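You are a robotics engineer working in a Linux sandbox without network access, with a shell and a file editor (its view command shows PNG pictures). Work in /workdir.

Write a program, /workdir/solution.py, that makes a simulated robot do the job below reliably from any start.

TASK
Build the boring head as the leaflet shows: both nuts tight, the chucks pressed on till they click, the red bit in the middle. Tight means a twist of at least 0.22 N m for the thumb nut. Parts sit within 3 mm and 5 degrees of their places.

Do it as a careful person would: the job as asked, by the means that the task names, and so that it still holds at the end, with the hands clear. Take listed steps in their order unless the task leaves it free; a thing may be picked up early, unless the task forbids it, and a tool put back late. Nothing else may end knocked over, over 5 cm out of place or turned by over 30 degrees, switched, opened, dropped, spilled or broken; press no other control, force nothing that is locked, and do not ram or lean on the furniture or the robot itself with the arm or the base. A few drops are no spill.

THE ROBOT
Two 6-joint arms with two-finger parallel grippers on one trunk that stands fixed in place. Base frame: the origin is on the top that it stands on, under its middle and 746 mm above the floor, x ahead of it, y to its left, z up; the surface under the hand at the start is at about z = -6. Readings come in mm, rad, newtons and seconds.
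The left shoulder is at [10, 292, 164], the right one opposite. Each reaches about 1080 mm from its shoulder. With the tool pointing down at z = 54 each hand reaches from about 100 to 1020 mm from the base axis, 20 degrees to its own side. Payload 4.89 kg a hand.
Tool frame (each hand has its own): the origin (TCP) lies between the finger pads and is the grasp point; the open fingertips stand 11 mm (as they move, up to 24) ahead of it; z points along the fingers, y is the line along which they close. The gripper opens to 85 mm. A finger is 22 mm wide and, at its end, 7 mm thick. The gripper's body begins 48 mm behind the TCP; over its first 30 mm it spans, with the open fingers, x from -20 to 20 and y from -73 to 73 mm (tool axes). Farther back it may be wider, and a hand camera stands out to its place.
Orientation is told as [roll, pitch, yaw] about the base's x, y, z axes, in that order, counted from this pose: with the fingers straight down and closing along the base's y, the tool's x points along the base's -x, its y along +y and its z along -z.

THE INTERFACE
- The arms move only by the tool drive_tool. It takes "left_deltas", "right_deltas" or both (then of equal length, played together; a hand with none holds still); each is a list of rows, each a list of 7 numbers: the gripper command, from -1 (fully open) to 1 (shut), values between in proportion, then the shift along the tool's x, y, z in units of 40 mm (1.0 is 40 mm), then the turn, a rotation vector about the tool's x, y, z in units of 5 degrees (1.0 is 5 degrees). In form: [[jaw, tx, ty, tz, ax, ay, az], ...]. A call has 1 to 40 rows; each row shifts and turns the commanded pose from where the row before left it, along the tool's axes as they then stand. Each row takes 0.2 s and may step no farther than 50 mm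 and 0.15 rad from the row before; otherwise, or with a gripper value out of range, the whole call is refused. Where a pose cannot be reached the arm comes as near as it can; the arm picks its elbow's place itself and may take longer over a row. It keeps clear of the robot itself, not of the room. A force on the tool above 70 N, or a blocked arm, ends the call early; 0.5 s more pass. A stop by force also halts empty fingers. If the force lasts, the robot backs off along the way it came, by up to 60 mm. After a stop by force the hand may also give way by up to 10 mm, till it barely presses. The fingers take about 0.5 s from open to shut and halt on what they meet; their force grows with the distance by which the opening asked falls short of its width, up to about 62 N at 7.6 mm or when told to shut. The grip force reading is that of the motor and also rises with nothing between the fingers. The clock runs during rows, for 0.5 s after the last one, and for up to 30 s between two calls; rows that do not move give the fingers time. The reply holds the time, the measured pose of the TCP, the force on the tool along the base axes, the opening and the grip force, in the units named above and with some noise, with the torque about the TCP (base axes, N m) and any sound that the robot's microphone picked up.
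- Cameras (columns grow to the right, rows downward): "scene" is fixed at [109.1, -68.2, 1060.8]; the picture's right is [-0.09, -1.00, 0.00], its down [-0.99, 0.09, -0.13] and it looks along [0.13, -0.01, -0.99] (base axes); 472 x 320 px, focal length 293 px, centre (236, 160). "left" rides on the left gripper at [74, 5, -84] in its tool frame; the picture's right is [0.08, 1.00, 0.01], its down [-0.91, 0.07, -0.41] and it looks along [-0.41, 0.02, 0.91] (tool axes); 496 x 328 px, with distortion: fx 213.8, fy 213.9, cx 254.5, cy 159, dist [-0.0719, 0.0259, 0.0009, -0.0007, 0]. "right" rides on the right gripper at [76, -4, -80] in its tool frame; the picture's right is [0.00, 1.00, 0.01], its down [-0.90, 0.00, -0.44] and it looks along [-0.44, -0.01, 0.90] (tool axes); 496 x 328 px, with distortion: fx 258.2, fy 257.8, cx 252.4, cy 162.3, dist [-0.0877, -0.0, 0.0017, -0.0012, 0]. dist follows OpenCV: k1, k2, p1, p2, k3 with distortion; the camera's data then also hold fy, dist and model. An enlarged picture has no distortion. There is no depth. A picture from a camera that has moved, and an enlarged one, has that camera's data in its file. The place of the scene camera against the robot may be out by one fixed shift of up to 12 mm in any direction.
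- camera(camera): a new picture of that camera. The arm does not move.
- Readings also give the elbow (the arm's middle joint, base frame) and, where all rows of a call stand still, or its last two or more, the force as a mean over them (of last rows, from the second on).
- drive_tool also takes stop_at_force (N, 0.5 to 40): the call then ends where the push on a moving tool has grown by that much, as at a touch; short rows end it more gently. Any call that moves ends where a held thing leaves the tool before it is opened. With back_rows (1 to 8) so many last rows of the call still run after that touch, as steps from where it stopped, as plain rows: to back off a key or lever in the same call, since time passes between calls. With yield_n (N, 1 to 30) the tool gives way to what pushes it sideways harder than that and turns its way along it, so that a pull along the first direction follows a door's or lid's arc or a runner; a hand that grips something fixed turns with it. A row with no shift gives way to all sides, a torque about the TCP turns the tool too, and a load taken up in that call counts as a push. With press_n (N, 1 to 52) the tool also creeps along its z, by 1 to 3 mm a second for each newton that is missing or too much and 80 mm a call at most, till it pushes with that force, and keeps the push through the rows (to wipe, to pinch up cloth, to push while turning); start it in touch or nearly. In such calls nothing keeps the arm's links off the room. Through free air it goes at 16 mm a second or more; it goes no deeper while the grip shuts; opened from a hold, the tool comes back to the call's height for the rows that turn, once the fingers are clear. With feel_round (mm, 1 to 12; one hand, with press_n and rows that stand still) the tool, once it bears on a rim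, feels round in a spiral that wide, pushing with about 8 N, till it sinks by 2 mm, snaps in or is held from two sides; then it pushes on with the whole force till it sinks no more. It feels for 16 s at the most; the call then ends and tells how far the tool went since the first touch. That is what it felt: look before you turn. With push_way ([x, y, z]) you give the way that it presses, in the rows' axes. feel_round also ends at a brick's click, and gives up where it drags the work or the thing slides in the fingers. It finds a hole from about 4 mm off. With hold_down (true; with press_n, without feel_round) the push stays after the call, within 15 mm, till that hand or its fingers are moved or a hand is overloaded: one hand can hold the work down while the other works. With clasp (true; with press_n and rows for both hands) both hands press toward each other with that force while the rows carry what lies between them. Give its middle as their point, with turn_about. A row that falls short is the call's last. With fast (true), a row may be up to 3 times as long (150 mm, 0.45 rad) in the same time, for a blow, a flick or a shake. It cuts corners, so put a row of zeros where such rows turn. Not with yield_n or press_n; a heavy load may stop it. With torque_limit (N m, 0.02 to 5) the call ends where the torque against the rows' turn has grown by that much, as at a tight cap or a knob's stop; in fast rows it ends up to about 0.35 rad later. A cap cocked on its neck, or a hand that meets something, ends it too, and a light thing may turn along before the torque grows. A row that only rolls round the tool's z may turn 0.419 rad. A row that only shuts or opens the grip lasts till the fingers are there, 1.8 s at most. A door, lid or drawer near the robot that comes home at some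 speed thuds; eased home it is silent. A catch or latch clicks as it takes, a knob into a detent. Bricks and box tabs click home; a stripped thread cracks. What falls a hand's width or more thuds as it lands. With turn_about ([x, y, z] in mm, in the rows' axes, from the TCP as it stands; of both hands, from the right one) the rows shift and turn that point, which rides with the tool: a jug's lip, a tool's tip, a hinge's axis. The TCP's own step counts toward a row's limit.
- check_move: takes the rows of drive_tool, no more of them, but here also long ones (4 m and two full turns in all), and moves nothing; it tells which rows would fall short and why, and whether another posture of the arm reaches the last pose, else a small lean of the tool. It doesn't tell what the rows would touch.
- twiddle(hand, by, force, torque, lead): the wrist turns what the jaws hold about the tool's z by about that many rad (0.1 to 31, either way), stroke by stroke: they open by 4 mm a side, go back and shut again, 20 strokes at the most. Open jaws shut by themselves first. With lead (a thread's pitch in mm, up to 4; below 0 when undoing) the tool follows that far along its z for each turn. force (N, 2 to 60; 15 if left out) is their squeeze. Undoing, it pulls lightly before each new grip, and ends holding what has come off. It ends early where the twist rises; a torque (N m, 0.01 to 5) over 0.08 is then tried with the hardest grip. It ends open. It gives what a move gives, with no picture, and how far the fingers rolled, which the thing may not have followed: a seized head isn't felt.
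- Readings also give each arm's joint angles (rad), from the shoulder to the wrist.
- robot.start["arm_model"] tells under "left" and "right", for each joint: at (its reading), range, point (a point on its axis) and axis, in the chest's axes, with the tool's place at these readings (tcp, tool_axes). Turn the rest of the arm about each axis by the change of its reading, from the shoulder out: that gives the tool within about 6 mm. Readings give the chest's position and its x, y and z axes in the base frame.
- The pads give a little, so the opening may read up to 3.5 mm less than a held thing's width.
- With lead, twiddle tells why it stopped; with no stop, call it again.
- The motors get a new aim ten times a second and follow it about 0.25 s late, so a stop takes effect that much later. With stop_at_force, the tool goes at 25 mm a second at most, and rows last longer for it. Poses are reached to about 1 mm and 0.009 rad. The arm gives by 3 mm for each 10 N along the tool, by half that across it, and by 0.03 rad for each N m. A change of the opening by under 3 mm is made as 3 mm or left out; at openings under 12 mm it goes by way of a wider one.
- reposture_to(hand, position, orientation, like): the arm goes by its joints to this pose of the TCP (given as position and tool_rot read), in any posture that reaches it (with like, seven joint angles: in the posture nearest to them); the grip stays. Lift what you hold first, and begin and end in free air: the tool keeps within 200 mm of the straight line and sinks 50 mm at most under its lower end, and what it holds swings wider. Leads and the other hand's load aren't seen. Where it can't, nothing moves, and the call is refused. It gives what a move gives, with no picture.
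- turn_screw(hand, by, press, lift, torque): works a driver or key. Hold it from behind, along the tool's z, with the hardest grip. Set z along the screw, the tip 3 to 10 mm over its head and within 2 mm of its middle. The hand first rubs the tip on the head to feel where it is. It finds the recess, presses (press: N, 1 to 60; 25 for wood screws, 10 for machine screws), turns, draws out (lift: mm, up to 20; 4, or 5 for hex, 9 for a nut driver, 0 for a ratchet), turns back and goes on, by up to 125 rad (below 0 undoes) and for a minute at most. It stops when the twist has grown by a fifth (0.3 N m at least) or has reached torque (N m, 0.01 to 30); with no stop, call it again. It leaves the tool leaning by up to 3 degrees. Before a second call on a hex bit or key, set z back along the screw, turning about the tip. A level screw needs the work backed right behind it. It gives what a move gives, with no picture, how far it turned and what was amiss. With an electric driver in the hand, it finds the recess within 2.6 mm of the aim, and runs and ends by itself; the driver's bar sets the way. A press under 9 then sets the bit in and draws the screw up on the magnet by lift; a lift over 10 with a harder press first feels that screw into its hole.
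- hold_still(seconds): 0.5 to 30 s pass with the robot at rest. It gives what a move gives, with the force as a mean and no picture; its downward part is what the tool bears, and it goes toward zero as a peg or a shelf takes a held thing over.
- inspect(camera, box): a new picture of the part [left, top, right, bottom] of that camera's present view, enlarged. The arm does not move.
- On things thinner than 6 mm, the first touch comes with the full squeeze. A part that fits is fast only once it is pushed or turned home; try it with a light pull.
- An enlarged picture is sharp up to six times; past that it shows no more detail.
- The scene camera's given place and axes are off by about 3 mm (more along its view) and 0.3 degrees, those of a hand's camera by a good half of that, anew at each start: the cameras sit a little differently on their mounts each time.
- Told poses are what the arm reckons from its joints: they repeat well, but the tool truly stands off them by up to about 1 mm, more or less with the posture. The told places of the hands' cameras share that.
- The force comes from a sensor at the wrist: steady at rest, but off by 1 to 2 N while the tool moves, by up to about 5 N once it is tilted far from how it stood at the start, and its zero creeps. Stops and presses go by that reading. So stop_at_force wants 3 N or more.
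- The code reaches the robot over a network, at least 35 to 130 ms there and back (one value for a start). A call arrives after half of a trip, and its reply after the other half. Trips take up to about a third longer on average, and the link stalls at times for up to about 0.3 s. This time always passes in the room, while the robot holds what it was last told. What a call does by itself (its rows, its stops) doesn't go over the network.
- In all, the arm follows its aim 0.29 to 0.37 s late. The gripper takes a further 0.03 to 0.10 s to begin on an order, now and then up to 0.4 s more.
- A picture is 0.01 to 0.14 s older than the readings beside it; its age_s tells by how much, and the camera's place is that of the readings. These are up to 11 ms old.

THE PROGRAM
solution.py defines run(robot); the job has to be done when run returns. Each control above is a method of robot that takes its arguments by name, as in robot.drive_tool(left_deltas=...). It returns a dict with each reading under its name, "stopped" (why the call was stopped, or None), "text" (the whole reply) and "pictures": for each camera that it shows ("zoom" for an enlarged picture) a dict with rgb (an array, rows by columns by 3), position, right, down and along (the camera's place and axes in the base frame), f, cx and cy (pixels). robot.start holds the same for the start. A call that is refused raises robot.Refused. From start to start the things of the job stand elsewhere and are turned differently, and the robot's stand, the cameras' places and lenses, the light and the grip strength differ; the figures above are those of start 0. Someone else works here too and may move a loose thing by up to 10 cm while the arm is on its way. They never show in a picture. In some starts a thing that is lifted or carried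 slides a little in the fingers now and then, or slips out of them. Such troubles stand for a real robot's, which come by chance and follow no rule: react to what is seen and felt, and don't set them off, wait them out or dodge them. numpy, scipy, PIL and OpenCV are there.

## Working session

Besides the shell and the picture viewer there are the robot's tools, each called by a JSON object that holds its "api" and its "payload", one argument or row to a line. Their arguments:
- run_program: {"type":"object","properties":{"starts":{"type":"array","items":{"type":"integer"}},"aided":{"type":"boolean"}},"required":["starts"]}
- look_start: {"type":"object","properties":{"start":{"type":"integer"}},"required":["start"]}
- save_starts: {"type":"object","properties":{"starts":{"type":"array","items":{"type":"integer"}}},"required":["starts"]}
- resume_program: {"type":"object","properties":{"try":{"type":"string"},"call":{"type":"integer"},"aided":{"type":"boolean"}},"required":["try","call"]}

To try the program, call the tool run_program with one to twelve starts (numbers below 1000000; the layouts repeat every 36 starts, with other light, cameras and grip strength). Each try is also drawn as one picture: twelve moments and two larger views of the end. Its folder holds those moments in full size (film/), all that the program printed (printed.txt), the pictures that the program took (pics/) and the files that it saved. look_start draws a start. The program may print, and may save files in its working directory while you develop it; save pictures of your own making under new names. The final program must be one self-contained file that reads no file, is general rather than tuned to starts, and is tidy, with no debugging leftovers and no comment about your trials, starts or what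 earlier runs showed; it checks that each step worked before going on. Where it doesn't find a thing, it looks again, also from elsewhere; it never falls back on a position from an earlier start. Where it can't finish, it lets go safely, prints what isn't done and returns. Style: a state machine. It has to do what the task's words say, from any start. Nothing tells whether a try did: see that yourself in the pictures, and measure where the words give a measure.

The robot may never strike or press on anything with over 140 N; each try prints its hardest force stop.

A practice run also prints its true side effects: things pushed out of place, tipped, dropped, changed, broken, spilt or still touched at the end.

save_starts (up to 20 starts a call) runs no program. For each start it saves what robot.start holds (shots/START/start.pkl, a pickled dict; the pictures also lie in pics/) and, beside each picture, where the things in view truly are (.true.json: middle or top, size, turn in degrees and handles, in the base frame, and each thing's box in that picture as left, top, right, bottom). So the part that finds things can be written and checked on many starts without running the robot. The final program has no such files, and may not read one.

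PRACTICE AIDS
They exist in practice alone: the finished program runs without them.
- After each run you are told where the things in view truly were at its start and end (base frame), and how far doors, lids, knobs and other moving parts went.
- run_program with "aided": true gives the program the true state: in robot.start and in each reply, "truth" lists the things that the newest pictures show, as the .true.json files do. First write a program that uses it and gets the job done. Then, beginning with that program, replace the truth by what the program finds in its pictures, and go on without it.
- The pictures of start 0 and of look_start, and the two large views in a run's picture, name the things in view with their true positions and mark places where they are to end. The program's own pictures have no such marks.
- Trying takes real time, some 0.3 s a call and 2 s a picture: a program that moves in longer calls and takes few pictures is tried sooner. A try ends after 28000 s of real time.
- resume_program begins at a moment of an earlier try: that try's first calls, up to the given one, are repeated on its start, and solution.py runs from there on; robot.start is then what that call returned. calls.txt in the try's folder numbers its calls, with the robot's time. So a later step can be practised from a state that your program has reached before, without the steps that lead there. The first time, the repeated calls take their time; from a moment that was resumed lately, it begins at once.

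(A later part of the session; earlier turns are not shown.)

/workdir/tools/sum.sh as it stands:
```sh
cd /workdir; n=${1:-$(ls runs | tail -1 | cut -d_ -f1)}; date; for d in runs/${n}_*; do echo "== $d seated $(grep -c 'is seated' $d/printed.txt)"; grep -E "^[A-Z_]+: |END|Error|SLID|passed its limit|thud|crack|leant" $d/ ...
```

{"api": "run_program", "payload": {
  "starts": [2,3,6,7,10,11,13,14,15,16,17,18],
  "aided": true
}}

```text
start 2: the program ran to its end; ended at 1450 s after 746 calls; force stops 0; side effects: none; picture: runs/021_start2/film.png
truly, at the start (base frame, mm): ball bearing middle [225.0, 50.0, -2.0], turned 20.0 degrees; geared spindle middle [492.0, 395.0, 22.0], turned 82.0 degrees; ball bearing middle [416.0, -88.0, -2.0], turned -43.0 degrees; geared spindle middle [110.0, 131.0, 22.0], turned 152.0 degrees; ball bearing middle [417.0, 413.0, -2.0], turned 137.0 degrees; geared spindle middle [125.0, 201.0, 22.0], turned -87.0 degrees; black dowel bit middle [317.0, -267.0, 29.0], turned -99.0 degrees; red dowel bit middle [305.0, -341.0, 29.0], turned -99.0 degrees; black dowel bit middle [311.0, -304.0, 29.0], turned -99.0 degrees; gear cover middle [523.0, 152.0, 7.0], turned 59.0 degrees; thick washer middle [332.0, -178.0, 20.0], turned -99.0 degrees; thick washer middle [325.0, -220.0, 20.0], turned -99.0 degrees; quick chuck middle [230.0, 196.0, 2.0], turned 167.0 degrees; quick chuck middle [398.0, 47.0, 2.0], turned -6.0 degrees; quick chuck middle [490.0, -152.0, 2.0], turned -67.0 degrees; thumb nut middle [245.0, 273.0, 0.0], turned -67.0 degrees
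truly, at the end (base frame, mm): geared spindle middle [319.0, 54.0, 46.0], turned 67.0 degrees; ball bearing middle [319.0, 54.0, 21.0], turned 127.0 degrees; black dowel bit middle [307.0, -20.0, 113.0], turned -92.0 degrees; red dowel bit middle [313.0, 17.0, 113.0], turned -46.0 degrees; black dowel bit middle [319.0, 54.0, 113.0], turned -5.0 degrees; gear cover middle [313.0, 17.0, 35.0], turned 81.0 degrees; thick washer middle [327.0, 99.0, 51.0], turned -108.0 degrees; quick chuck middle [319.0, 54.0, 77.0], turned -172.0 degrees; quick chuck middle [307.0, -20.0, 77.0], turned -94.0 degrees; quick chuck middle [313.0, 17.0, 77.0], turned 88.0 degrees; thumb nut middle [326.0, 99.0, 61.0], turned 40.0 degrees; thumb nut middle [299.0, -65.0, 61.0], turned -9.0 degrees

start 3: the program ran to its end; ended at 1823 s after 914 calls; force stops 0; side effects: none; picture: runs/021_start3/film.png
truly, at the start (base frame, mm): ball bearing middle [119.0, -40.0, 1.0], turned 82.0 degrees; geared spindle middle [119.0, 140.0, 25.0], turned -59.0 degrees; ball bearing middle [495.0, 78.0, 1.0], turned -82.0 degrees; geared spindle middle [511.0, 203.0, 25.0], turned -1.0 degrees; ball bearing middle [192.0, 102.0, 1.0], turned 140.0 degrees; geared spindle middle [200.0, 162.0, 25.0], turned -16.0 degrees; black dowel bit middle [336.0, -352.0, 33.0], turned -95.0 degrees; red dowel bit middle [340.0, -314.0, 33.0], turned -95.0 degrees; black dowel bit middle [343.0, -276.0, 33.0], turned -95.0 degrees; gear cover middle [443.0, -168.0, 10.0], turned -116.0 degrees; thick washer middle [353.0, -190.0, 23.0], turned -97.0 degrees; thick washer middle [348.0, -229.0, 23.0], turned -95.0 degrees; quick chuck middle [208.0, -157.0, 5.0], turned 143.0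 degrees; quick chuck middle [273.0, -139.0, 5.0], turned 131.0 degrees; quick chuck middle [379.0, -508.0, 5.0], turned 167.0 degrees; thumb nut middle [121.0, 57.0, 3.0], turned 129.0 degrees
truly, at the end (base frame, mm): ball bearing middle [323.0, 44.0, 24.0], turned -58.0 degrees; geared spindle middle [323.0, 44.0, 49.0], turned -15.0 degrees; black dowel bit middle [323.0, 44.0, 116.0], turned -87.0 degrees; red dowel bit middle [319.0, 7.0, 116.0], turned -9.0 degrees; black dowel bit middle [316.0, -31.0, 116.0], turned -85.0 degrees; gear cover middle [320.0, 7.0, 38.0], turned -95.0 degrees; thick washer middle [311.0, -77.0, 54.0], turned -117.0 degrees; thick washer middle [327.0, 90.0, 54.0], turned -56.0 degrees; quick chuck middle [320.0, 7.0, 80.0], turned -179.0 degrees; quick chuck middle [316.0, -31.0, 80.0], turned 123.0 degrees; quick chuck middle [323.0, 44.0, 80.0], turned -142.0 degrees; thumb nut middle [327.0, 90.0, 64.0], turned -81.0 degrees; thumb nut middle [312.0, -77.0, 64.0], turned -69.0 degrees

start 6: the program ran to its end; ended at 1755 s after 911 calls; force stops 0; side effects: none; picture: runs/021_start6/film.png
truly, at the start (base frame, mm): ball bearing middle [189.0, 147.0, 5.0], turned 13.0 degrees; geared spindle middle [204.0, 270.0, 30.0], turned -144.0 degrees; ball bearing middle [89.0, -36.0, 5.0], turned -71.0 degrees; geared spindle middle [421.0, 209.0, 30.0], turned 154.0 degrees; geared spindle middle [34.0, 184.0, 30.0], turned 101.0 degrees; gear cover middle [386.0, 13.0, 14.0], turned -94.0 degrees; quick chuck middle [442.0, 317.0, 9.0], turned -110.0 degrees; quick chuck middle [31.0, 119.0, 9.0], turned 117.0 degrees; quick chuck middle [155.0, -233.0, 9.0], turned 2.0 degrees; thumb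 nut middle [149.0, 77.0, 7.0], turned -171.0 degrees; thumb nut middle [230.0, -126.0, 7.0], turned -34.0 degrees; head leaflet middle [577.0, -125.0, 124.0], turned -99.0 degrees
truly, at the end (base frame, mm): black dowel bit middle [245.0, -2.0, 124.0], turned -88.0 degrees; red dowel bit middle [250.0, 37.0, 124.0], turned -71.0 degrees; black dowel bit middle [253.0, 76.0, 124.0], turned 3.0 degrees; gear cover middle [250.0, 36.0, 43.0], turned -96.0 degrees; quick chuck middle [254.0, 76.0, 87.0], turned 39.0 degrees; quick chuck middle [245.0, -2.0, 87.0], turned -126.0 degrees; quick chuck middle [250.0, 37.0, 87.0], turned 0.0 degrees; thumb nut middle [241.0, -49.0, 70.0], turned 45.0 degrees; thumb nut middle [258.0, 122.0, 70.0], turned -141.0 degrees

start 7: the program ran to its end; ended at 2974 s after 1339 calls; force stops 0; side effects: none; picture: runs/021_start7/film.png
truly, at the start (base frame, mm): ball bearing middle [337.0, 229.0, 2.0], turned 47.0 degrees; geared spindle middle [389.0, 185.0, 28.0], turned 3.0 degrees; ball bearing middle [106.0, -232.0, 2.0], turned -100.0 degrees; geared spindle middle [175.0, 158.0, 28.0], turned 133.0 degrees; ball bearing middle [92.0, 100.0, 2.0], turned 156.0 degrees; geared spindle middle [237.0, 449.0, 28.0], turned 99.0 degrees; black dowel bit middle [369.0, -291.0, 36.0], turned -81.0 degrees; red dowel bit middle [382.0, -374.0, 36.0], turned -81.0 degrees; black dowel bit middle [376.0, -332.0, 36.0], turned -81.0 degrees; gear cover middle [418.0, -111.0, 11.0], turned -77.0 degrees; thick washer middle [353.0, -193.0, 26.0], turned -81.0 degrees; thick washer middle [360.0, -239.0, 26.0], turned -81.0 degrees; quick chuck middle [127.0, -123.0, 6.0], turned 107.0 degrees;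 quick chuck middle [474.0, -255.0, 6.0], turned 49.0 degrees; quick chuck middle [292.0, -172.0, 6.0], turned -179.0 degrees; thumb nut middle [365.0, 60.0, 4.0], turned -146.0 degrees
truly, at the end (base frame, mm): geared spindle middle [275.0, -22.0, 54.0], turned -57.0 degrees; black dowel bit middle [369.0, -291.0, 36.0], turned -81.0 degrees; red dowel bit middle [382.0, -374.0, 36.0], turned -81.0 degrees; black dowel bit middle [376.0, -332.0, 36.0], turned -81.0 degrees; gear cover middle [275.0, -22.0, 42.0], turned -81.0 degrees; quick chuck middle [281.0, -63.0, 89.0], turned -84.0 degrees; quick chuck middle [275.0, -22.0, 89.0], turned -28.0 degrees; quick chuck middle [292.0, -172.0, 6.0], turned -179.0 degrees; thumb nut middle [289.0, -113.0, 71.0], turned 116.0 degrees; thumb nut middle [259.0, 69.0, 71.0], turned 126.0 degrees; head leaflet middle [615.0, 64.0, 132.0], turned -81.0 degrees

start 10: the program ran to its end; ended at 1844 s after 995 calls; force stops 0; side effects: none; picture: runs/021_start10/film.png
truly, at the start (base frame, mm): ball bearing middle [334.0, 224.0, 1.0], turned 24.0 degrees; geared spindle middle [387.0, 375.0, 27.0], turned -95.0 degrees; ball bearing middle [242.0, -195.0, 1.0], turned -50.0 degrees; geared spindle middle [187.0, 298.0, 27.0], turned 20.0 degrees; ball bearing middle [186.0, 204.0, 1.0], turned 78.0 degrees; geared spindle middle [124.0, 71.0, 27.0], turned 87.0 degrees; black dowel bit middle [367.0, -238.0, 35.0], turned -77.0 degrees; red dowel bit middle [376.0, -278.0, 35.0], turned -77.0 degrees; black dowel bit middle [386.0, -318.0, 35.0], turned -77.0 degrees; gear cover middle [380.0, -5.0, 10.0], turned -96.0 degrees; thick washer middle [345.0, -142.0, 25.0], turned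 -77.0 degrees; thick washer middle [356.0, -188.0, 25.0], turned -77.0 degrees; quick chuck middle [468.0, 3.0, 5.0], turned -30.0 degrees; quick chuck middle [76.0, 37.0, 5.0], turned -88.0 degrees; quick chuck middle [452.0, -139.0, 5.0], turned -44.0 degrees; thumb nut middle [134.0, 190.0, 3.0], turned -150.0 degrees
truly, at the end (base frame, mm): ball bearing middle [247.0, 64.0, 26.0], turned 14.0 degrees; geared spindle middle [247.0, 64.0, 53.0], turned -177.0 degrees; black dowel bit middle [265.0, -15.0, 126.0], turned -4.0 degrees; red dowel bit middle [256.0, 25.0, 126.0], turned -63.0 degrees; black dowel bit middle [247.0, 64.0, 126.0], turned 41.0 degrees; gear cover middle [256.0, 25.0, 41.0], turned -77.0 degrees; quick chuck middle [247.0, 64.0, 86.0], turned 110.0 degrees; quick chuck middle [265.0, -16.0, 86.0], turned 140.0 degrees; quick chuck middle [256.0, 24.0, 86.0], turned 118.0 degrees; thumb nut middle [276.0, -64.0, 69.0], turned 105.0 degrees; thumb nut middle [235.0, 113.0, 69.0], turned -16.0 degrees

start 11: the program ran to its end; ended at 3202 s after 1330 calls; force stops 1, the hardest at 70 N; side effects: none; picture: runs/021_start11/film.png
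truly, at the start (base frame, mm): ball bearing middle [103.0, 211.0, 4.0], turned 94.0 degrees; geared spindle middle [281.0, 311.0, 29.0], turned 177.0 degrees; ball bearing middle [198.0, -100.0, 4.0], turned 124.0 degrees; geared spindle middle [205.0, 181.0, 29.0], turned -135.0 degrees; ball bearing middle [591.0, 272.0, 4.0], turned 81.0 degrees; geared spindle middle [475.0, 311.0, 29.0], turned -78.0 degrees; gear cover middle [414.0, 18.0, 13.0], turned -75.0 degrees; thick washer middle [305.0, -201.0, 26.0], turned -97.0 degrees; thick washer middle [300.0, -244.0, 26.0], turned -97.0 degrees; quick chuck middle [418.0, -145.0, 8.0], turned -1.0 degrees; quick chuck middle [388.0, -231.0, 8.0], turned -128.0 degrees; thumb nut middle [450.0, 127.0, 6.0], turned -171.0 degrees; thumb nut middle [281.0, 382.0, 6.0], turned -5.0 degrees; head leaflet middle [604.0, -81.0, 137.0], turned -93.0 degrees
truly, at the end (base frame, mm): ball bearing middle [283.0, 30.0, 27.0], turned 73.0 degrees; geared spindle middle [283.0, 30.0, 52.0], turned -152.0 degrees; gear cover middle [279.0, -8.0, 41.0], turned -97.0 degrees; thick washer middle [289.0, 76.0, 58.0], turned -118.0 degrees; quick chuck middle [274.0, -46.0, 83.0], turned -59.0 degrees; quick chuck middle [279.0, -8.0, 83.0], turned 91.0 degrees; thumb nut middle [268.0, -91.0, 67.0], turned -68.0 degrees; thumb nut middle [289.0, 76.0, 67.0], turned 106.0 degrees; head leaflet middle [604.0, -81.0, 137.0], turned -93.0 degrees

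start 13: the program ran to its end; ended at 2902 s after 1438 calls; force stops 0; side effects: the hand isn't clear of bh chuck0; picture: runs/021_start13/film.png
truly, at the start (base frame, mm): ball bearing middle [245.0, -106.0, 2.0], turned 85.0 degrees; geared spindle middle [83.0, 170.0, 26.0], turned 151.0 degrees; ball bearing middle [174.0, 60.0, 2.0], turned 144.0 degrees; geared spindle middle [179.0, 165.0, 26.0], turned 125.0 degrees; ball bearing middle [408.0, -276.0, 2.0], turned 125.0 degrees; geared spindle middle [98.0, -7.0, 26.0], turned 149.0 degrees; black dowel bit middle [367.0, -366.0, 33.0], turned -89.0 degrees; red dowel bit middle [368.0, -404.0, 33.0], turned -89.0 degrees; black dowel bit middle [369.0, -442.0, 33.0], turned -89.0 degrees; gear cover middle [441.0, -71.0, 10.0], turned -89.0 degrees; thick washer middle [365.0, -276.0, 23.0], turned -89.0 degrees; thick washer middle [366.0, -319.0, 23.0], turned -89.0 degrees; quick chuck middle [231.0, -266.0, 6.0], turned -176.0 degrees; quick chuck middle [437.0, 148.0, 6.0], turned -167.0 degrees; quick chuck middle [136.0, -44.0, 6.0], turned 17.0 degrees; thumb nut middle [175.0, -249.0, 4.0], turned -68.0 degrees
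truly, at the end (base frame, mm): ball bearing middle [312.0, -88.0, 24.0], turned 116.0 degrees; geared spindle middle [311.0, -50.0, 50.0], turned -168.0 degrees; geared spindle middle [312.0, -88.0, 50.0], turned 159.0 degrees; ball bearing middle [313.0, -126.0, 24.0], turned 172.0 degrees; black dowel bit middle [367.0, -366.0, 33.0], turned -89.0 degrees; red dowel bit middle [368.0, -404.0, 33.0], turned -89.0 degrees; black dowel bit middle [369.0, -442.0, 33.0], turned -89.0 degrees; gear cover middle [311.0, -88.0, 39.0], turned -89.0 degrees; thick washer middle [313.0, -171.0, 55.0], turned -39.0 degrees; thick washer middle [309.0, -4.0, 55.0], turned 3.0 degrees; quick chuck middle [313.0, -126.0, 81.0], turned 159.0 degrees; quick chuck middle [437.0, 148.0, 6.0], turned -167.0 degrees; quick chuck middle [196.0, -66.0, 18.0], turned 121.0 degrees; thumb nut middle [309.0, -5.0, 64.0], turned 88.0 degrees; thumb nut middle [313.0, -171.0, 64.0], turned -110.0 degrees; head leaflet middle [642.0, -86.0, 126.0], turned -99.0 degrees

start 14: the program ran to its end; ended at 1638 s after 873 calls; force stops 0; side effects: none; picture: runs/021_start14/film.png
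truly, at the start (base frame, mm): ball bearing middle [6.0, 266.0, 0.0], turned 11.0 degrees; geared spindle middle [355.0, 340.0, 10.0], turned -142.0 degrees; ball bearing middle [424.0, -88.0, 0.0], turned 105.0 degrees; geared spindle middle [185.0, 127.0, 26.0], turned 168.0 degrees; ball bearing middle [387.0, 241.0, 0.0], turned 137.0 degrees; geared spindle middle [4.0, 107.0, 26.0], turned -85.0 degrees; black dowel bit middle [402.0, -320.0, 33.0], turned -77.0 degrees; red dowel bit middle [384.0, -242.0, 33.0], turned -77.0 degrees; black dowel bit middle [393.0, -281.0, 33.0], turned -77.0 degrees; gear cover middle [374.0, 78.0, 9.0], turned -102.0 degrees; thick washer middle [371.0, -149.0, 23.0], turned -71.0 degrees; thick washer middle [373.0, -194.0, 23.0], turned -77.0 degrees; quick chuck middle [226.0, -122.0, 4.0], turned -174.0 degrees; quick chuck middle [98.0, -58.0, 4.0], turned -24.0 degrees; quick chuck middle [344.0, -255.0, 4.0], turned 97.0 degrees; thumb nut middle [479.0, -49.0, 2.0], turned -134.0 degrees
truly, at the end (base frame, mm): geared spindle middle [264.0, 58.0, 50.0], turned -64.0 degrees; ball bearing middle [273.0, 20.0, 24.0], turned 87.0 degrees; ball bearing middle [282.0, -20.0, 24.0], turned 104.0 degrees; black dowel bit middle [264.0, 59.0, 120.0], turned -50.0 degrees; red dowel bit middle [272.0, 20.0, 120.0], turned -5.0 degrees; black dowel bit middle [282.0, -20.0, 120.0], turned -64.0 degrees; gear cover middle [273.0, 19.0, 39.0], turned -77.0 degrees; thick washer middle [292.0, -66.0, 56.0], turned -57.0 degrees; thick washer middle [254.0, 105.0, 56.0], turned -35.0 degrees; quick chuck middle [273.0, 20.0, 83.0], turned -69.0 degrees; quick chuck middle [282.0, -20.0, 83.0], turned 89.0 degrees; quick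 chuck middle [264.0, 58.0, 83.0], turned 81.0 degrees; thumb nut middle [253.0, 104.0, 66.0], turned 70.0 degrees; thumb nut middle [292.0, -66.0, 66.0], turned 18.0 degrees

start 15: the program ran to its end; ended at 3211 s after 1500 calls; force stops 0; side effects: none; picture: runs/021_start15/film.png
truly, at the start (base frame, mm): ball bearing middle [218.0, 2.0, 5.0], turned -173.0 degrees; geared spindle middle [392.0, 26.0, 30.0], turned -3.0 degrees; ball bearing middle [120.0, -118.0, 5.0], turned -126.0 degrees; geared spindle middle [135.0, 38.0, 30.0], turned -116.0 degrees; ball bearing middle [195.0, 93.0, 5.0], turned 94.0 degrees; geared spindle middle [202.0, 252.0, 30.0], turned 155.0 degrees; black dowel bit middle [339.0, -347.0, 37.0], turned -90.0 degrees; red dowel bit middle [339.0, -425.0, 37.0], turned -90.0 degrees; black dowel bit middle [339.0, -386.0, 37.0], turned -90.0 degrees; gear cover middle [444.0, -166.0, 13.0], turned 102.0 degrees; thick washer middle [334.0, -253.0, 27.0], turned -87.0 degrees; thick washer middle [340.0, -310.0, 24.0], turned -85.0 degrees; quick chuck middle [479.0, 245.0, 9.0], turned -18.0 degrees; quick chuck middle [182.0, -424.0, 9.0], turned 115.0 degrees; thumb nut middle [182.0, -268.0, 7.0], turned 69.0 degrees; thumb nut middle [361.0, -161.0, 7.0], turned 106.0 degrees
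truly, at the end (base frame, mm): geared spindle middle [289.0, -106.0, 54.0], turned 14.0 degrees; geared spindle middle [289.0, -28.0, 54.0], turned 103.0 degrees; black dowel bit middle [339.0, -347.0, 37.0], turned -90.0 degrees; black dowel bit middle [339.0, -386.0, 37.0], turned -90.0 degrees; gear cover middle [289.0, -67.0, 43.0], turned 90.0 degrees; thick washer middle [289.0, -153.0, 59.0], turned -70.0 degrees; thick washer middle [288.0, 19.0, 59.0], turned -116.0 degrees; quick chuck middle [289.0, -67.0, 86.0], turned 14.0 degrees; quick chuck middle [289.0, -106.0, 86.0], turned 119.0 degrees; thumb nut middle [289.0, 19.0, 69.0], turned -176.0 degrees; thumb nut middle [289.0, -153.0, 69.0], turned 126.0 degrees; head leaflet middle [635.0, -150.0, 128.0], turned -82.0 degrees

start 16: the program ran to its end; ended at 1132 s after 640 calls; force stops 0; side effects: none; picture: runs/021_start16/film.png
truly, at the start (base frame, mm): ball bearing middle [453.0, 260.0, -2.0], turned -123.0 degrees; geared spindle middle [294.0, 412.0, 23.0], turned -110.0 degrees; ball bearing middle [129.0, 309.0, -2.0], turned -16.0 degrees; geared spindle middle [267.0, 216.0, 23.0], turned 67.0 degrees; ball bearing middle [190.0, 136.0, -2.0], turned -122.0 degrees; geared spindle middle [96.0, -36.0, 23.0], turned -66.0 degrees; black dowel bit middle [272.0, -287.0, 31.0], turned -100.0 degrees; red dowel bit middle [258.0, -365.0, 31.0], turned -100.0 degrees; black dowel bit middle [265.0, -326.0, 31.0], turned -100.0 degrees; gear cover middle [359.0, -20.0, 7.0], turned 89.0 degrees; quick chuck middle [361.0, -227.0, 2.0], turned -110.0 degrees; quick chuck middle [418.0, 146.0, 2.0], turned -98.0 degrees; quick chuck middle [109.0, -296.0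, 2.0], turned -176.0 degrees; thumb nut middle [174.0, -123.0, 0.0], turned 76.0 degrees; head leaflet middle [586.0, -70.0, 130.0], turned -96.0 degrees
truly, at the end (base frame, mm): ball bearing middle [272.0, -2.0, 22.0], turned 152.0 degrees; black dowel bit middle [272.0, -287.0, 31.0], turned -100.0 degrees; red dowel bit middle [258.0, -365.0, 31.0], turned -100.0 degrees; black dowel bit middle [265.0, -326.0, 31.0], turned -100.0 degrees; gear cover middle [273.0, -2.0, 37.0], turned 79.0 degrees; thick washer middle [257.0, -88.0, 54.0], turned -97.0 degrees; thick washer middle [139.0, -249.0, -6.0], turned -96.0 degrees; quick chuck middle [361.0, -227.0, 2.0], turned -110.0 degrees; quick chuck middle [418.0, 146.0, 2.0], turned -98.0 degrees; quick chuck middle [109.0, -296.0, 2.0], turned -176.0 degrees; thumb nut middle [99.0, -200.0, 0.0], turned 54.0 degrees; thumb nut middle [174.0, -123.0, 0.0], turned 76.0 degrees; head leaflet middle [586.0, -70.0, 130.0], turned -96.0 degrees

start 17: the program ran to its end; ended at 2586 s after 1259 calls; force stops 0; side effects: none; picture: runs/021_start17/film.png
truly, at the start (base frame, mm): ball bearing middle [428.0, 297.0, -1.0], turned -108.0 degrees; geared spindle middle [152.0, 139.0, 26.0], turned -119.0 degrees; geared spindle middle [210.0, -32.0, 26.0], turned -171.0 degrees; ball bearing middle [141.0, -153.0, -1.0], turned -106.0 degrees; geared spindle middle [311.0, -243.0, 34.0], turned 174.0 degrees; black dowel bit middle [313.0, -396.0, 33.0], turned -94.0 degrees; red dowel bit middle [308.0, -479.0, 33.0], turned -94.0 degrees; black dowel bit middle [310.0, -438.0, 33.0], turned -94.0 degrees; gear cover middle [383.0, -109.0, 8.0], turned -95.0 degrees; thick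 washer middle [319.0, -297.0, 23.0], turned -94.0 degrees; thick washer middle [321.0, -343.0, 23.0], turned -99.0 degrees; quick chuck middle [463.0, -159.0, 3.0], turned -46.0 degrees; quick chuck middle [212.0, -127.0, 3.0], turned -125.0 degrees; quick chuck middle [371.0, -366.0, 3.0], turned -72.0 degrees; thumb nut middle [420.0, -282.0, 1.0], turned 11.0 degrees; thumb nut middle [131.0, -7.0, 1.0], turned 105.0 degrees
truly, at the end (base frame, mm): ball bearing middle [285.0, -72.0, 24.0], turned -173.0 degrees; geared spindle middle [279.0, -155.0, 52.0], turned -179.0 degrees; geared spindle middle [282.0, -113.0, 52.0], turned -130.0 degrees; black dowel bit middle [313.0, -396.0, 33.0], turned -94.0 degrees; red dowel bit middle [308.0, -479.0, 33.0], turned -94.0 degrees; black dowel bit middle [310.0, -438.0, 33.0], turned -94.0 degrees; gear cover middle [282.0, -113.0, 40.0], turned -93.0 degrees; quick chuck middle [383.0, -194.0, 17.0], turned 84.0 degrees; quick chuck middle [400.0, -202.0, 2.0], turned 151.0 degrees; quick chuck middle [383.0, -106.0, 17.0], turned -113.0 degrees; thumb nut middle [287.0, -22.0, 68.0], turned 59.0 degrees; thumb nut middle [275.0, -205.0, 68.0], turned 68.0 degrees; head leaflet middle [622.0, -197.0, 129.0], turned -88.0 degrees

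start 18: the program ran to its end; ended at 1382 s after 873 calls; force stops 0; side effects: none; picture: runs/021_start18/film.png
truly, at the start (base frame, mm): ball bearing middle [462.0, 96.0, 0.0], turned -21.0 degrees; geared spindle middle [462.0, 96.0, 27.0], turned 114.0 degrees; ball bearing middle [220.0, 78.0, 0.0], turned 101.0 degrees; geared spindle middle [462.0, 7.0, 26.0], turned 40.0 degrees; ball bearing middle [471.0, 203.0, 0.0], turned 66.0 degrees; geared spindle middle [239.0, 182.0, 26.0], turned 154.0 degrees; black dowel bit middle [251.0, -278.0, 34.0], turned -104.0 degrees; red dowel bit middle [231.0, -358.0, 34.0], turned -104.0 degrees; black dowel bit middle [241.0, -318.0, 34.0], turned -104.0 degrees; gear cover middle [369.0, -53.0, 9.0], turned -108.0 degrees; quick chuck middle [444.0, -131.0, 4.0], turned -176.0 degrees; quick chuck middle [459.0, -71.0, 4.0], turned 93.0 degrees; quick chuck middle [76.0, -146.0, 4.0], turned -120.0 degrees; thumb nut middle [185.0, 335.0, 2.0], turned -151.0 degrees; thumb nut middle [416.0, -208.0, 2.0], turned 107.0 degrees; head leaflet middle [613.0, -5.0, 118.0], turned -104.0 degrees
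truly, at the end (base frame, mm): ball bearing middle [462.0, 96.0, 0.0], turned -21.0 degrees; geared spindle middle [462.0, 96.0, 27.0], turned 114.0 degrees; ball bearing middle [271.0, 6.0, 24.0], turned 56.0 degrees; geared spindle middle [462.0, 7.0, 26.0], turned 40.0 degrees; ball bearing middle [262.0, -35.0, 24.0], turned -9.0 degrees; geared spindle middle [239.0, 182.0, 26.0], turned 154.0 degrees; black dowel bit middle [251.0, -278.0, 34.0], turned -104.0 degrees; red dowel bit middle [231.0, -358.0, 34.0], turned -104.0 degrees; black dowel bit middle [241.0, -318.0, 34.0], turned -104.0 degrees; gear cover middle [369.0, -53.0, 9.0], turned -108.0 degrees; thick washer middle [275.0, -184.0, 23.0], turned -104.0 degrees; thick washer middle [264.0, -228.0, 23.0], turned -104.0 degrees; quick chuck middle [444.0, -131.0, 4.0], turned -176.0 degrees; quick chuck middle [459.0, -71.0, 4.0], turned 93.0 degrees; quick chuck middle [76.0, -146.0, 4.0], turned -120.0 degrees; thumb nut middle [185.0, 335.0, 2.0], turned -151.0 degrees
```

```bash
cd /workdir; sh tools/sum.sh 021
```

```text
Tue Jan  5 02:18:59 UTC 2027
== runs/021_start10 seated 17
1 DOUBT:  black bit 0.32 [419.1  43.4  31.4] t91 y82
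1 DOUBT:  black bit 0.27 [319.2 -66.    6. ] t91 y-79
1 DOUBT:  bearing 0.00 [333.1 223.8   1.7] t0 y0
4 EXAMINE: there is no place from which to see the chuck
1 DOUBT:  chuck 0.61 [-21.  458.4   5.4] t93 y96
1 DOUBT:  chuck 0.00 [187.1  68.3  66.6] t93 y13
1 DOUBT:  chuck 0.00 [222.4  77.4  66.6] t93 y-167
1 END sim 1844s real 2712s cpu 376s
== runs/021_start11 seated 13
1   #274 dr press52 p[278.8  -8.   68.7] F[1 0 1] o9.5 the force on the tool passed its limit at 70 N (the readings are from after the stop) 
4 EXAMINE: there is no place from which to see the chuck
1 DOUBT:  chuck 0.58 [  92.4 -307.5    7.9] t93 y26
1 DOUBT:  chuck 0.36 [ 285.2 -126.7   14.1] t93 y-7
1 DOUBT:  chuck 0.53 [ 299.2 -111.4    8.4] t93 y84
1 DOUBT:  chuck 0.00 [321.9 -95.7  65.4] t93 y172
1 DOUBT:  chuck 0.00 [340.   40.6  65.6] t93 y173
1 DOUBT:  chuck 0.40 [313.7  87.   15.3] t96 y-6
1 DOUBT:  chuck 0.00 [301.1  17.   65.6] t93 y-7
1 DOUBT:  chuck 0.00 [333.8  37.9  65.6] t93 y173
1 DOUBT:  chuck 0.00 [340.   47.7  65.6] t93 y173
1 DOUBT:  chuck 0.00 [313.   75.   65.7] t93 y-8
1 DOUBT:  chuck 0.42 [257.8  97.5   8.4] t93 y81
1 DOUBT:  chuck 0.44 [233.9  55.3  14.3] t93 y-7
1 DOUBT:  chuck 0.44 [227.7  34.3  65.7] t93 y-7
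1 DOUBT:  chuck 0.48 [228.7  39.8  59.3] t95 y-6
1 DOUBT:  chuck 0.51 [228.2  40.7  61. ] t94 y-6
1 DOUBT:  chuck 0.48 [226.9  28.8  63.7] t95 y-7
1 DOUBT:  chuck 0.00 [225.1 -15.2   8.3] t93 y-7
1 DOUBT:  chuck 0.41 [ 233.4 -104.1    8.4] t93 y-94
1 DOUBT:  chuck 0.39 [272.1  99.4  14.1] t93 y173
1 DOUBT:  chuck 0.00 [254.7 -64.3  65.7] t93 y170
1 DOUBT:  chuck 0.00 [325.4 -73.7  65.5] t93 y173
1 DOUBT:  chuck 0.00 [296.4 -67.7  65.5] t93 y-7
1 DOUBT:  chuck 0.00 [267.7  55.   65.1] t93 y173
1 DOUBT:  chuck 0.49 [ 299.2 -111.5    8.6] t94 y-102
1 DOUBT:  chuck 0.00 [335.1   3.1  65.6] t93 y173
1 DOUBT:  chuck 0.41 [ 284.9 -122.4   13.2] t93 y-6
1 DOUBT:  chuck 0.00 [233.9  57.5  65.6] t93 y-9
1 DOUBT:  chuck 0.00 [232.5  13.7  65.6] t93 y-7
1 DOUBT:  chuck 0.42 [258.2  97.2   8.4] t93 y80
1 DOUBT:  chuck 0.35 [ 247.2 -103.9   14.1] t93 y173
1 DOUBT:  chuck 0.00 [313.4  91.9   8.5] t93 y-6
1 DOUBT:  chuck 0.00 [294.6 -31.9  65.4] t93 y-8
1 DOUBT:  chuck 0.00 [327.8 -12.5  65.9] t93 y173
1 DOUBT:  chuck 0.00 [305.5   4.   65.5] t93 y-8
1 DOUBT:  chuck 0.39 [219.8 -69.9  65.1] t93 y-7
1 DOUBT:  chuck 0.00 [251.8 -79.3  65.1] t93 y173
1 DOUBT:  chuck 0.00 [303.   44.8  65.5] t93 y-7
1 DOUBT:  chuck 0.00 [332.3  22.7  66. ] t93 y172
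1 DOUBT:  chuck 0.42 [ 284.3 -122.8   10. ] t86 y-9
1 DOUBT:  chuck 0.00 [298.2   4.5  65.3] t93 y-6
1 DOUBT:  chuck 0.00 [ 285.7 -110.3   14. ] t93 y-6
1 DOUBT:  chuck 0.00 [264.    8.1  65.7] t93 y173
1 DOUBT:  chuck 0.42 [ 285.  -123.1    8.4] t93 y-5
1 DOUBT:  chuck 0.43 [ 285.2 -122.7    8.4] t93 y-4
1 DOUBT:  chuck 0.00 [191.7 -12.9   8.4] t93 y86
1 DOUBT:  chuck 0.32 [ 242.8 -115.3   14.2] t93 y-3
1 DOUBT:  chuck 0.41 [324.   88.9   8.4] t93 y86
1 DOUBT:  chuck 0.00 [289.5 -67.8  65.8] t93 y-7
1     if s.t > LIMIT or len(s.log) > 1800 or 'JOB' in globals() and (JOB.setbacks > 9 or JOB.steps > 200): raise SystemError('dev limit')
1 SystemError: dev limit
1 END sim 3202s real 4826s cpu 1416s
== runs/021_start13 seated 11
1 DOUBT:  washer 0.54 [561.9 -77.4   3.2] t37 y-100
1 DOUBT:  black bit 0.00 [392.2 109.8  20. ] t91 y-86
1 DOUBT:  washer 0.43 [ 282.4 -201.     0.8] t20 y72
1 DOUBT:  black bit 0.00 [ 401.1 -273.8   18.7] t91 y-86
1 DOUBT:  washer 0.00 [389.4  89.2   3.2] t37 y-172
1 DOUBT:  black bit 0.26 [475.8 -56.5  29.5] t91 y90
1 DOUBT:  red bit 0.34 [ 375.  -396.3   47.1] t0 y0
1 DOUBT:  black bit 0.48 [ 370.3 -439.7   47.7] t0 y-0
1 DOUBT:  black bit 0.48 [ 368.6 -365.5   46. ] t0 y-0
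1 DOUBT:  black bit 0.00 [ 381.7 -434.7   47.2] t0 y-0
1 DOUBT:  black bit 0.49 [ 367.9 -365.8   44.6] t1 y0
1 DOUBT:  black bit 0.34 [346.1 -30.8  29. ] t91 y-85
1 DOUBT:  black bit 0.00 [476.5 -83.3  29.3] t91 y92
1 DOUBT:  black bit 0.00 [ 596.6 -199.7    0.3] t91 y-14
1 DOUBT:  black bit 0.00 [ 581.7 -196.3    0.3] t91 y-14
1 DOUBT:  chuck 0.52 [196.  -66.   17.6] t0 y-0
1 DOUBT:  black bit 0.43 [ 366.7 -365.3   47.1] t0 y-0
1 DOUBT:  black bit 0.47 [ 369.6 -441.3   46.9] t0 y0
1 DOUBT:  chuck 0.00 [363.8 -72.2   5.4] t93 y-179
1 DOUBT:  black bit 0.46 [ 369.7 -364.4   48.8] t0 y0
1 DOUBT:  chuck 0.28 [ 341.8 -209.1   11.1] t93 y128
1 DOUBT:  chuck 0.00 [148.4 470.9   5.4] t93 y-94
1 DOUBT:  black bit 0.46 [ 351.1 -149.4    1.3] t94 y-92
1 DOUBT:  black bit 0.00 [670.2 282.6   0.4] t91 y59
1 DOUBT:  black bit 0.48 [ 369.2 -366.8   47.9] t0 y-0
1 DOUBT:  chuck 0.00 [ 331.6 -150.1   62.1] t93 y0
1 DOUBT:  black bit 0.00 [ 377.3 -361.7   47.3] t0 y0
1 DOUBT:  black bit 0.42 [ 365.8 -366.    48.4] t0 y0
1 DOUBT:  black bit 0.46 [ 533.1 -218.9    4. ] t88 y-101
1     if s.t > LIMIT or len(s.log) > 1800 or 'JOB' in globals() and (JOB.setbacks > 9 or JOB.steps > 200): raise SystemError('dev limit')
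1 SystemError: dev limit
1 END sim 2902s real 3947s cpu 759s
== runs/021_start14 seated 17
1 DOUBT:  spindle 0.00 [  3.7 107.9  26.5] t0 y-6
1 END sim 1638s real 2262s cpu 252s
== runs/021_start15 seated 13
1 APPROACH: the right hand has no way to take the washer
1 DOUBT:  chuck 0.00 [ 370.6 -253.    28.2] t93 y86
1 PICK: the fingers met something over the chuck
1 APPROACH: the right hand has no way to take the chuck
1 LAY_DOWN: the chuck has slipped from the fingers
1 DOUBT:  chuck 0.28 [447.1 164.9  21.1] t0 y-90
1 APPROACH: the right hand has no way to take the chuck
1 PICK: the fingers met something over the chuck
1 DOUBT:  chuck 0.64 [ 182.  -423.7    8.5] t93 y-65
1 DOUBT:  chuck 0.00 [379.3 -46.    8.5] t93 y-85
1 DOUBT:  chuck 0.00 [311.   47.   14.4] t93 y-176
1 DOUBT:  chuck 0.33 [271.3 -49.3  67. ] t93 y-177
1 DOUBT:  chuck 0.38 [343.5 -48.2  67.1] t93 y180
1 DOUBT:  chuck 0.40 [ 309.8 -183.5    9.4] t88 y-2
1 DOUBT:  chuck 0.31 [271.2 -42.5  67.1] t93 y180
1 DOUBT:  chuck 0.00 [308.2 -46.9  66.6] t93 y1
1 DOUBT:  chuck 0.00 [ 310.5 -172.    14.3] t93 y0
1 DOUBT:  chuck 0.35 [272.6 -58.2  79.9] t0 y0
1 DOUBT:  chuck 0.36 [271.1 -85.7  67.2] t93 y-180
1 DOUBT:  chuck 0.33 [ 250.9 -108.    14.4] t93 y88
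1 DOUBT:  chuck 0.00 [154.  346.1   8.6] t93 y-90
1 DOUBT:  chuck 0.00 [ 217.3 -130.1    8.7] t93 y-66
1 DOUBT:  chuck 0.46 [269.5  20.9  67.8] t93 y-179
1 DOUBT:  chuck 0.00 [306.9  -6.   67.2] t93 y-0
1 DOUBT:  chuck 0.00 [ 325.2 -146.5    8.6] t93 y-91
1 DOUBT:  chuck 0.00 [ 342.4 -121.9   66.7] t93 y180
1 DOUBT:  chuck 0.00 [ 346.  -149.3   67.2] t93 y-180
1 DOUBT:  chuck 0.42 [ 255.  -170.7    8.5] t93 y-87
1 DOUBT:  chuck 0.48 [ 254.4 -170.5    9.5] t88 y92
1 DOUBT:  chuck 0.30 [ 270.7 -141.    67.4] t93 y180
1 APPROACH: the right hand has no way to take the chuck
1 DOUBT:  chuck 0.34 [268.8  40.9  14. ] t97 y180
1 DOUBT:  chuck 0.50 [254.2  37.2  10.1] t97 y88
1 DOUBT:  chuck 0.48 [ 267.8 -176.1   10.6] t98 y-180
1 DOUBT:  chuck 0.37 [307.8  39.8  14.4] t93 y2
1 DOUBT:  chuck 0.00 [ 331.5 -377.7   27.7] t93 y1
1 DOUBT:  chuck 0.39 [ 189.4 -405.7    8.6] t93 y-152
1 APPROACH: the right hand has no way to take the chuck
1 DOUBT:  chuck 0.50 [ 269.1 -172.6   11.7] t101 y-178
1 DOUBT:  chuck 0.00 [ 306.8 -122.7   67.2] t93 y0
1 DOUBT:  chuck 0.00 [344.8 -22.4  67. ] t93 y-180
1 DOUBT:  chuck 0.40 [309.5  49.   13.2] t93 y0
1     if s.t > LIMIT or len(s.log) > 1800 or 'JOB' in globals() and (JOB.setbacks > 9 or JOB.steps > 200): raise SystemError('dev limit')
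1 SystemError: dev limit
1 END sim 3211s real 4614s cpu 1147s
== runs/021_start16 seated 8
1 DOUBT:  spindle 0.00 [266.9 216.7  24. ] t0 y11
1 PICK: the fingers shut to 0.0 mm, which is not the washer's width
1 DOUBT:  washer 0.00 [ 278.8 -250.4   17.4] t20 y-104
1 APPROACH: the right hand has no way to take the washer
1 APPROACH: the left hand has no way to take the washer
1 APPROACH: the right hand has no way to take the washer
1 APPROACH: the left hand has no way to take the washer
1 DOUBT:  washer 0.80 [ 138.4 -249.2   -6.2] t0 y-0
1 APPROACH: the right hand has no way to take the washer
1 APPROACH: the left hand has no way to take the washer
1 APPROACH: the right hand has no way to take the washer
1 APPROACH: the left hand has no way to take the washer
1 DOUBT:  washer 0.80 [ 138.6 -249.3   -6.2] t0 y0
1 DOUBT:  washer 0.00 [ 214.3 -113.8   -6. ] t0 y-0
1 APPROACH: the right hand has no way to take the washer
1     if s.t > LIMIT or len(s.log) > 1800 or 'JOB' in globals() and (JOB.setbacks > 9 or JOB.steps > 200): raise SystemError('dev limit')
1 SystemError: dev limit
1 END sim 1132s real 1575s cpu 250s
== runs/021_start17 seated 11
1 PICK: the fingers shut to 0.0 mm, which is not the bearing's width
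1 DOUBT:  bearing 0.00 [427.6 297.1  -0.8] t0 y0
2 PICK: the chuck has slipped from the fingers
1 DOUBT:  chuck 0.49 [ 383.1 -194.2   16.8] t0 y-0
1 DOUBT:  chuck 0.39 [ 395.4 -197.7   48.7] t93 y-126
2 PICK: the fingers met something over the chuck
1 PICK: the chuck has slipped from the fingers
1 DOUBT:  chuck 0.46 [ 383.3 -106.    16.8] t0 y-0
1 DOUBT:  chuck 0.31 [ 243.6 -222.     9.8] t93 y-50
1 DOUBT:  chuck 0.36 [ 233.9 -221.6    9.8] t93 y-93
1 DOUBT:  chuck 0.27 [ 135.9 -499.9    3.6] t93 y179
1 DOUBT:  chuck 0.31 [ 154.9 -347.2    3.5] t93 y91
1 DOUBT:  chuck 0.00 [ 345.8 -211.5    3.6] t93 y-100
1 DOUBT:  chuck 0.00 [ 328.  -196.6   65.7] t93 y-94
1 DOUBT:  chuck 0.32 [ 153.8 -491.     3.5] t93 y-91
1 DOUBT:  chuck 0.24 [ 215.4 -214.8   16.8] t0 y-0
1 DOUBT:  red bit 0.46 [ 307.6 -479.1   49.4] t0 y0
1 DOUBT:  chuck 0.00 [ 305.2 -465.4   23.4] t93 y126
1 DOUBT:  chuck 0.00 [ 336.5 -100.    10.1] t93 y179
1 DOUBT:  chuck 0.00 [ 340.2 -140.5   65.5] t93 y176
1 DOUBT:  chuck 0.29 [ 251.5 -224.7   10.1] t93 y174
1     if s.t > LIMIT or len(s.log) > 1800 or 'JOB' in globals() and (JOB.setbacks > 9 or JOB.steps > 200): raise SystemError('dev limit')
1 SystemError: dev limit
1 END sim 2586s real 3716s cpu 714s
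== runs/021_start18 seated 2
1 DOUBT:  bearing 0.38 [252.   73.3  30.7] t0 y0
1 DOUBT:  bearing 0.49 [231.  -12.   13.8] t90 y-14
1 DOUBT:  bearing 0.00 [413.  210.7  28. ] t90 y165
1 DOUBT:  bearing 0.00 [421.  289.2  27.9] t90 y-14
1 DOUBT:  bearing 0.00 [423.9 301.4  27.9] t90 y166
1 DOUBT:  bearing 0.00 [425.6 308.4  27.9] t90 y166
1 DOUBT:  bearing 0.00 [429.3 323.2  27.9] t90 y166
1 DOUBT:  bearing 0.00 [432.4 335.6  27.9] t90 y166
1 DOUBT:  bearing 0.00 [434.3 343.7  28. ] t90 y-14
1 DOUBT:  bearing 0.00 [434.5 344.3  27.9] t90 y166
1 DOUBT:  bearing 0.00 [394.8 189.   28. ] t90 y165
1 DOUBT:  bearing 0.00 [356.1 153.4  28. ] t90 y78
1 DOUBT:  bearing 0.00 [383.3 143.5  28. ] t90 y75
1 DOUBT:  bearing 0.00 [282.  -42.7  37.9] t90 y-15
1 DOUBT:  bearing 0.00 [ 244.5 -357.6   27.4] t90 y25
1 DOUBT:  bearing 0.00 [ 307.2 -171.6   34.7] t90 y168
1 DOUBT:  bearing 0.00 [394.3 142.3  27.9] t90 y165
1 DOUBT:  bearing 0.00 [ 261.4 -341.5   27.4] t90 y166
1 DOUBT:  bearing 0.00 [ 283.  -258.1   27.5] t90 y166
1 DOUBT:  bearing 0.00 [ 225.5 -372.4   27.4] t90 y-13
1 DOUBT:  bearing 0.00 [ 215.4 -266.3   27.4] t90 y-15
1 DOUBT:  bearing 0.30 [ 237.  -231.8   27.5] t90 y-14
1 DOUBT:  bearing 0.00 [ 263.4 -331.3   27.4] t90 y166
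1 DOUBT:  bearing 0.00 [ 254.3 -368.2   27.3] t90 y165
1 DOUBT:  bearing 0.00 [ 258.8 -352.    27.4] t90 y165
1 DOUBT:  bearing 0.00 [ 277.3 -280.9   27.4] t90 y169
1 DOUBT:  bearing 0.00 [ 224.4 -384.7    7.1] t90 y75
1 DOUBT:  bearing 0.00 [ 233.4 -376.7   27.5] t90 y76
1 DOUBT:  bearing 0.00 [ 260.  -342.7   27.4] t90 y-14
1 DOUBT:  bearing 0.00 [ 286.8 -242.5   27.4] t90 y171
1 DOUBT:  bearing 0.21 [ 222.5 -323.9   27.5] t90 y97
1 DOUBT:  bearing 0.00 [ 221.9 -386.9    7. ] t90 y-13
1 DOUBT:  bearing 0.00 [ 190.6 -335.2    7. ] t90 y45
1 DOUBT:  bearing 0.00 [ 209.9 -285.7    7. ] t90 y-15
1 DOUBT:  bearing 0.48 [ 262.7 -148.7   31.8] t92 y76
1     if s.t > LIMIT or len(s.log) > 1800 or 'JOB' in globals() and (JOB.setbacks > 9 or JOB.steps > 200): raise SystemError('dev limit')
1 SystemError: dev limit
1 END sim 1381s real 1887s cpu 406s
== runs/021_start2 seated 17
1 END sim 1450s real 1911s cpu 180s
== runs/021_start3 seated 17
1 END sim 1823s real 2547s cpu 274s
== runs/021_start6 seated 17
1 PICK: the fingers shut to 0.0 mm, which is not the spindle's width
1 DOUBT:  spindle 0.00 [ 34.4 184.3  30.7] t0 y-0
1 END sim 1755s real 2390s cpu 247s
== runs/021_start7 seated 13
1 APPROACH: the right hand has no way to take the chuck
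1 APPROACH: the left hand has no way to take the chuck
1 APPROACH: the right hand has no way to take the chuck
1 APPROACH: the left hand has no way to take the chuck
1 DOUBT:  chuck 0.65 [ 292.  -172.5    5.9] t93 y1
1 DOUBT:  chuck 0.40 [276.5 104.   11.3] t93 y8
1 DOUBT:  chuck 0.00 [318.9  44.5  69. ] t93 y-171
1 DOUBT:  chuck 0.00 [ 315.3 -107.1   69.1] t93 y-173
1 DOUBT:  chuck 0.37 [ 272.8 -142.2   12.2] t93 y-170
1 DOUBT:  chuck 0.00 [ 226.6 -144.2   19.4] t0 y0
1 DOUBT:  chuck 0.41 [ 233.9 -111.3   12.3] t93 y9
1 DOUBT:  chuck 0.46 [231.3  98.    5.9] t93 y-169
1 DOUBT:  chuck 0.40 [229.2  97.7  11.3] t84 y12
1 DOUBT:  chuck 0.00 [ 332.2 -126.7   12.2] t93 y-82
1 DOUBT:  chuck 0.53 [ 271.9 -149.8    5.9] t93 y-171
1 DOUBT:  chuck 0.46 [ 256.6 -138.3    5.9] t93 y-78
1 DOUBT:  chuck 0.00 [276.8 104.3  12. ] t93 y8
1 DOUBT:  chuck 0.00 [292.8  95.1  12.1] t93 y-80
1 DOUBT:  chuck 0.00 [317.1  53.7  69.3] t93 y-171
1 DOUBT:  chuck 0.00 [340.9 -74.9  12.4] t93 y-170
1 APPROACH: the right hand has no way to take the chuck
1 APPROACH: the left hand has no way to take the chuck
1 APPROACH: the right hand has no way to take the chuck
1 APPROACH: the left hand has no way to take the chuck
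1 DOUBT:  chuck 0.66 [ 292.1 -172.4    5.9] t93 y1
1 DOUBT:  chuck 0.00 [279.6  90.8  12.5] t93 y9
1 DOUBT:  chuck 0.00 [313.1  77.8  69. ] t93 y-171
1 DOUBT:  chuck 0.00 [347.4 -87.   68.9] t93 y-175
1 DOUBT:  chuck 0.00 [328.2  -2.   12.5] t93 y-164
1 DOUBT:  chuck 0.00 [ 268.2 -104.4   68.9] t93 y-172
1 DOUBT:  chuck 0.00 [313.4  72.9  12. ] t93 y-171
1 DOUBT:  chuck 0.48 [ 329.4 -125.7    8.9] t100 y104
1 DOUBT:  chuck 0.00 [ 316.1 -115.5   69.1] t93 y7
1 DOUBT:  chuck 0.44 [ 272.3 -149.3   11.5] t93 y-172
1     if s.t > LIMIT or len(s.log) > 1800 or 'JOB' in globals() and (JOB.setbacks > 9 or JOB.steps > 200): raise SystemError('dev limit')
1 SystemError: dev limit
1 END sim 2973s real 4254s cpu 953s
```

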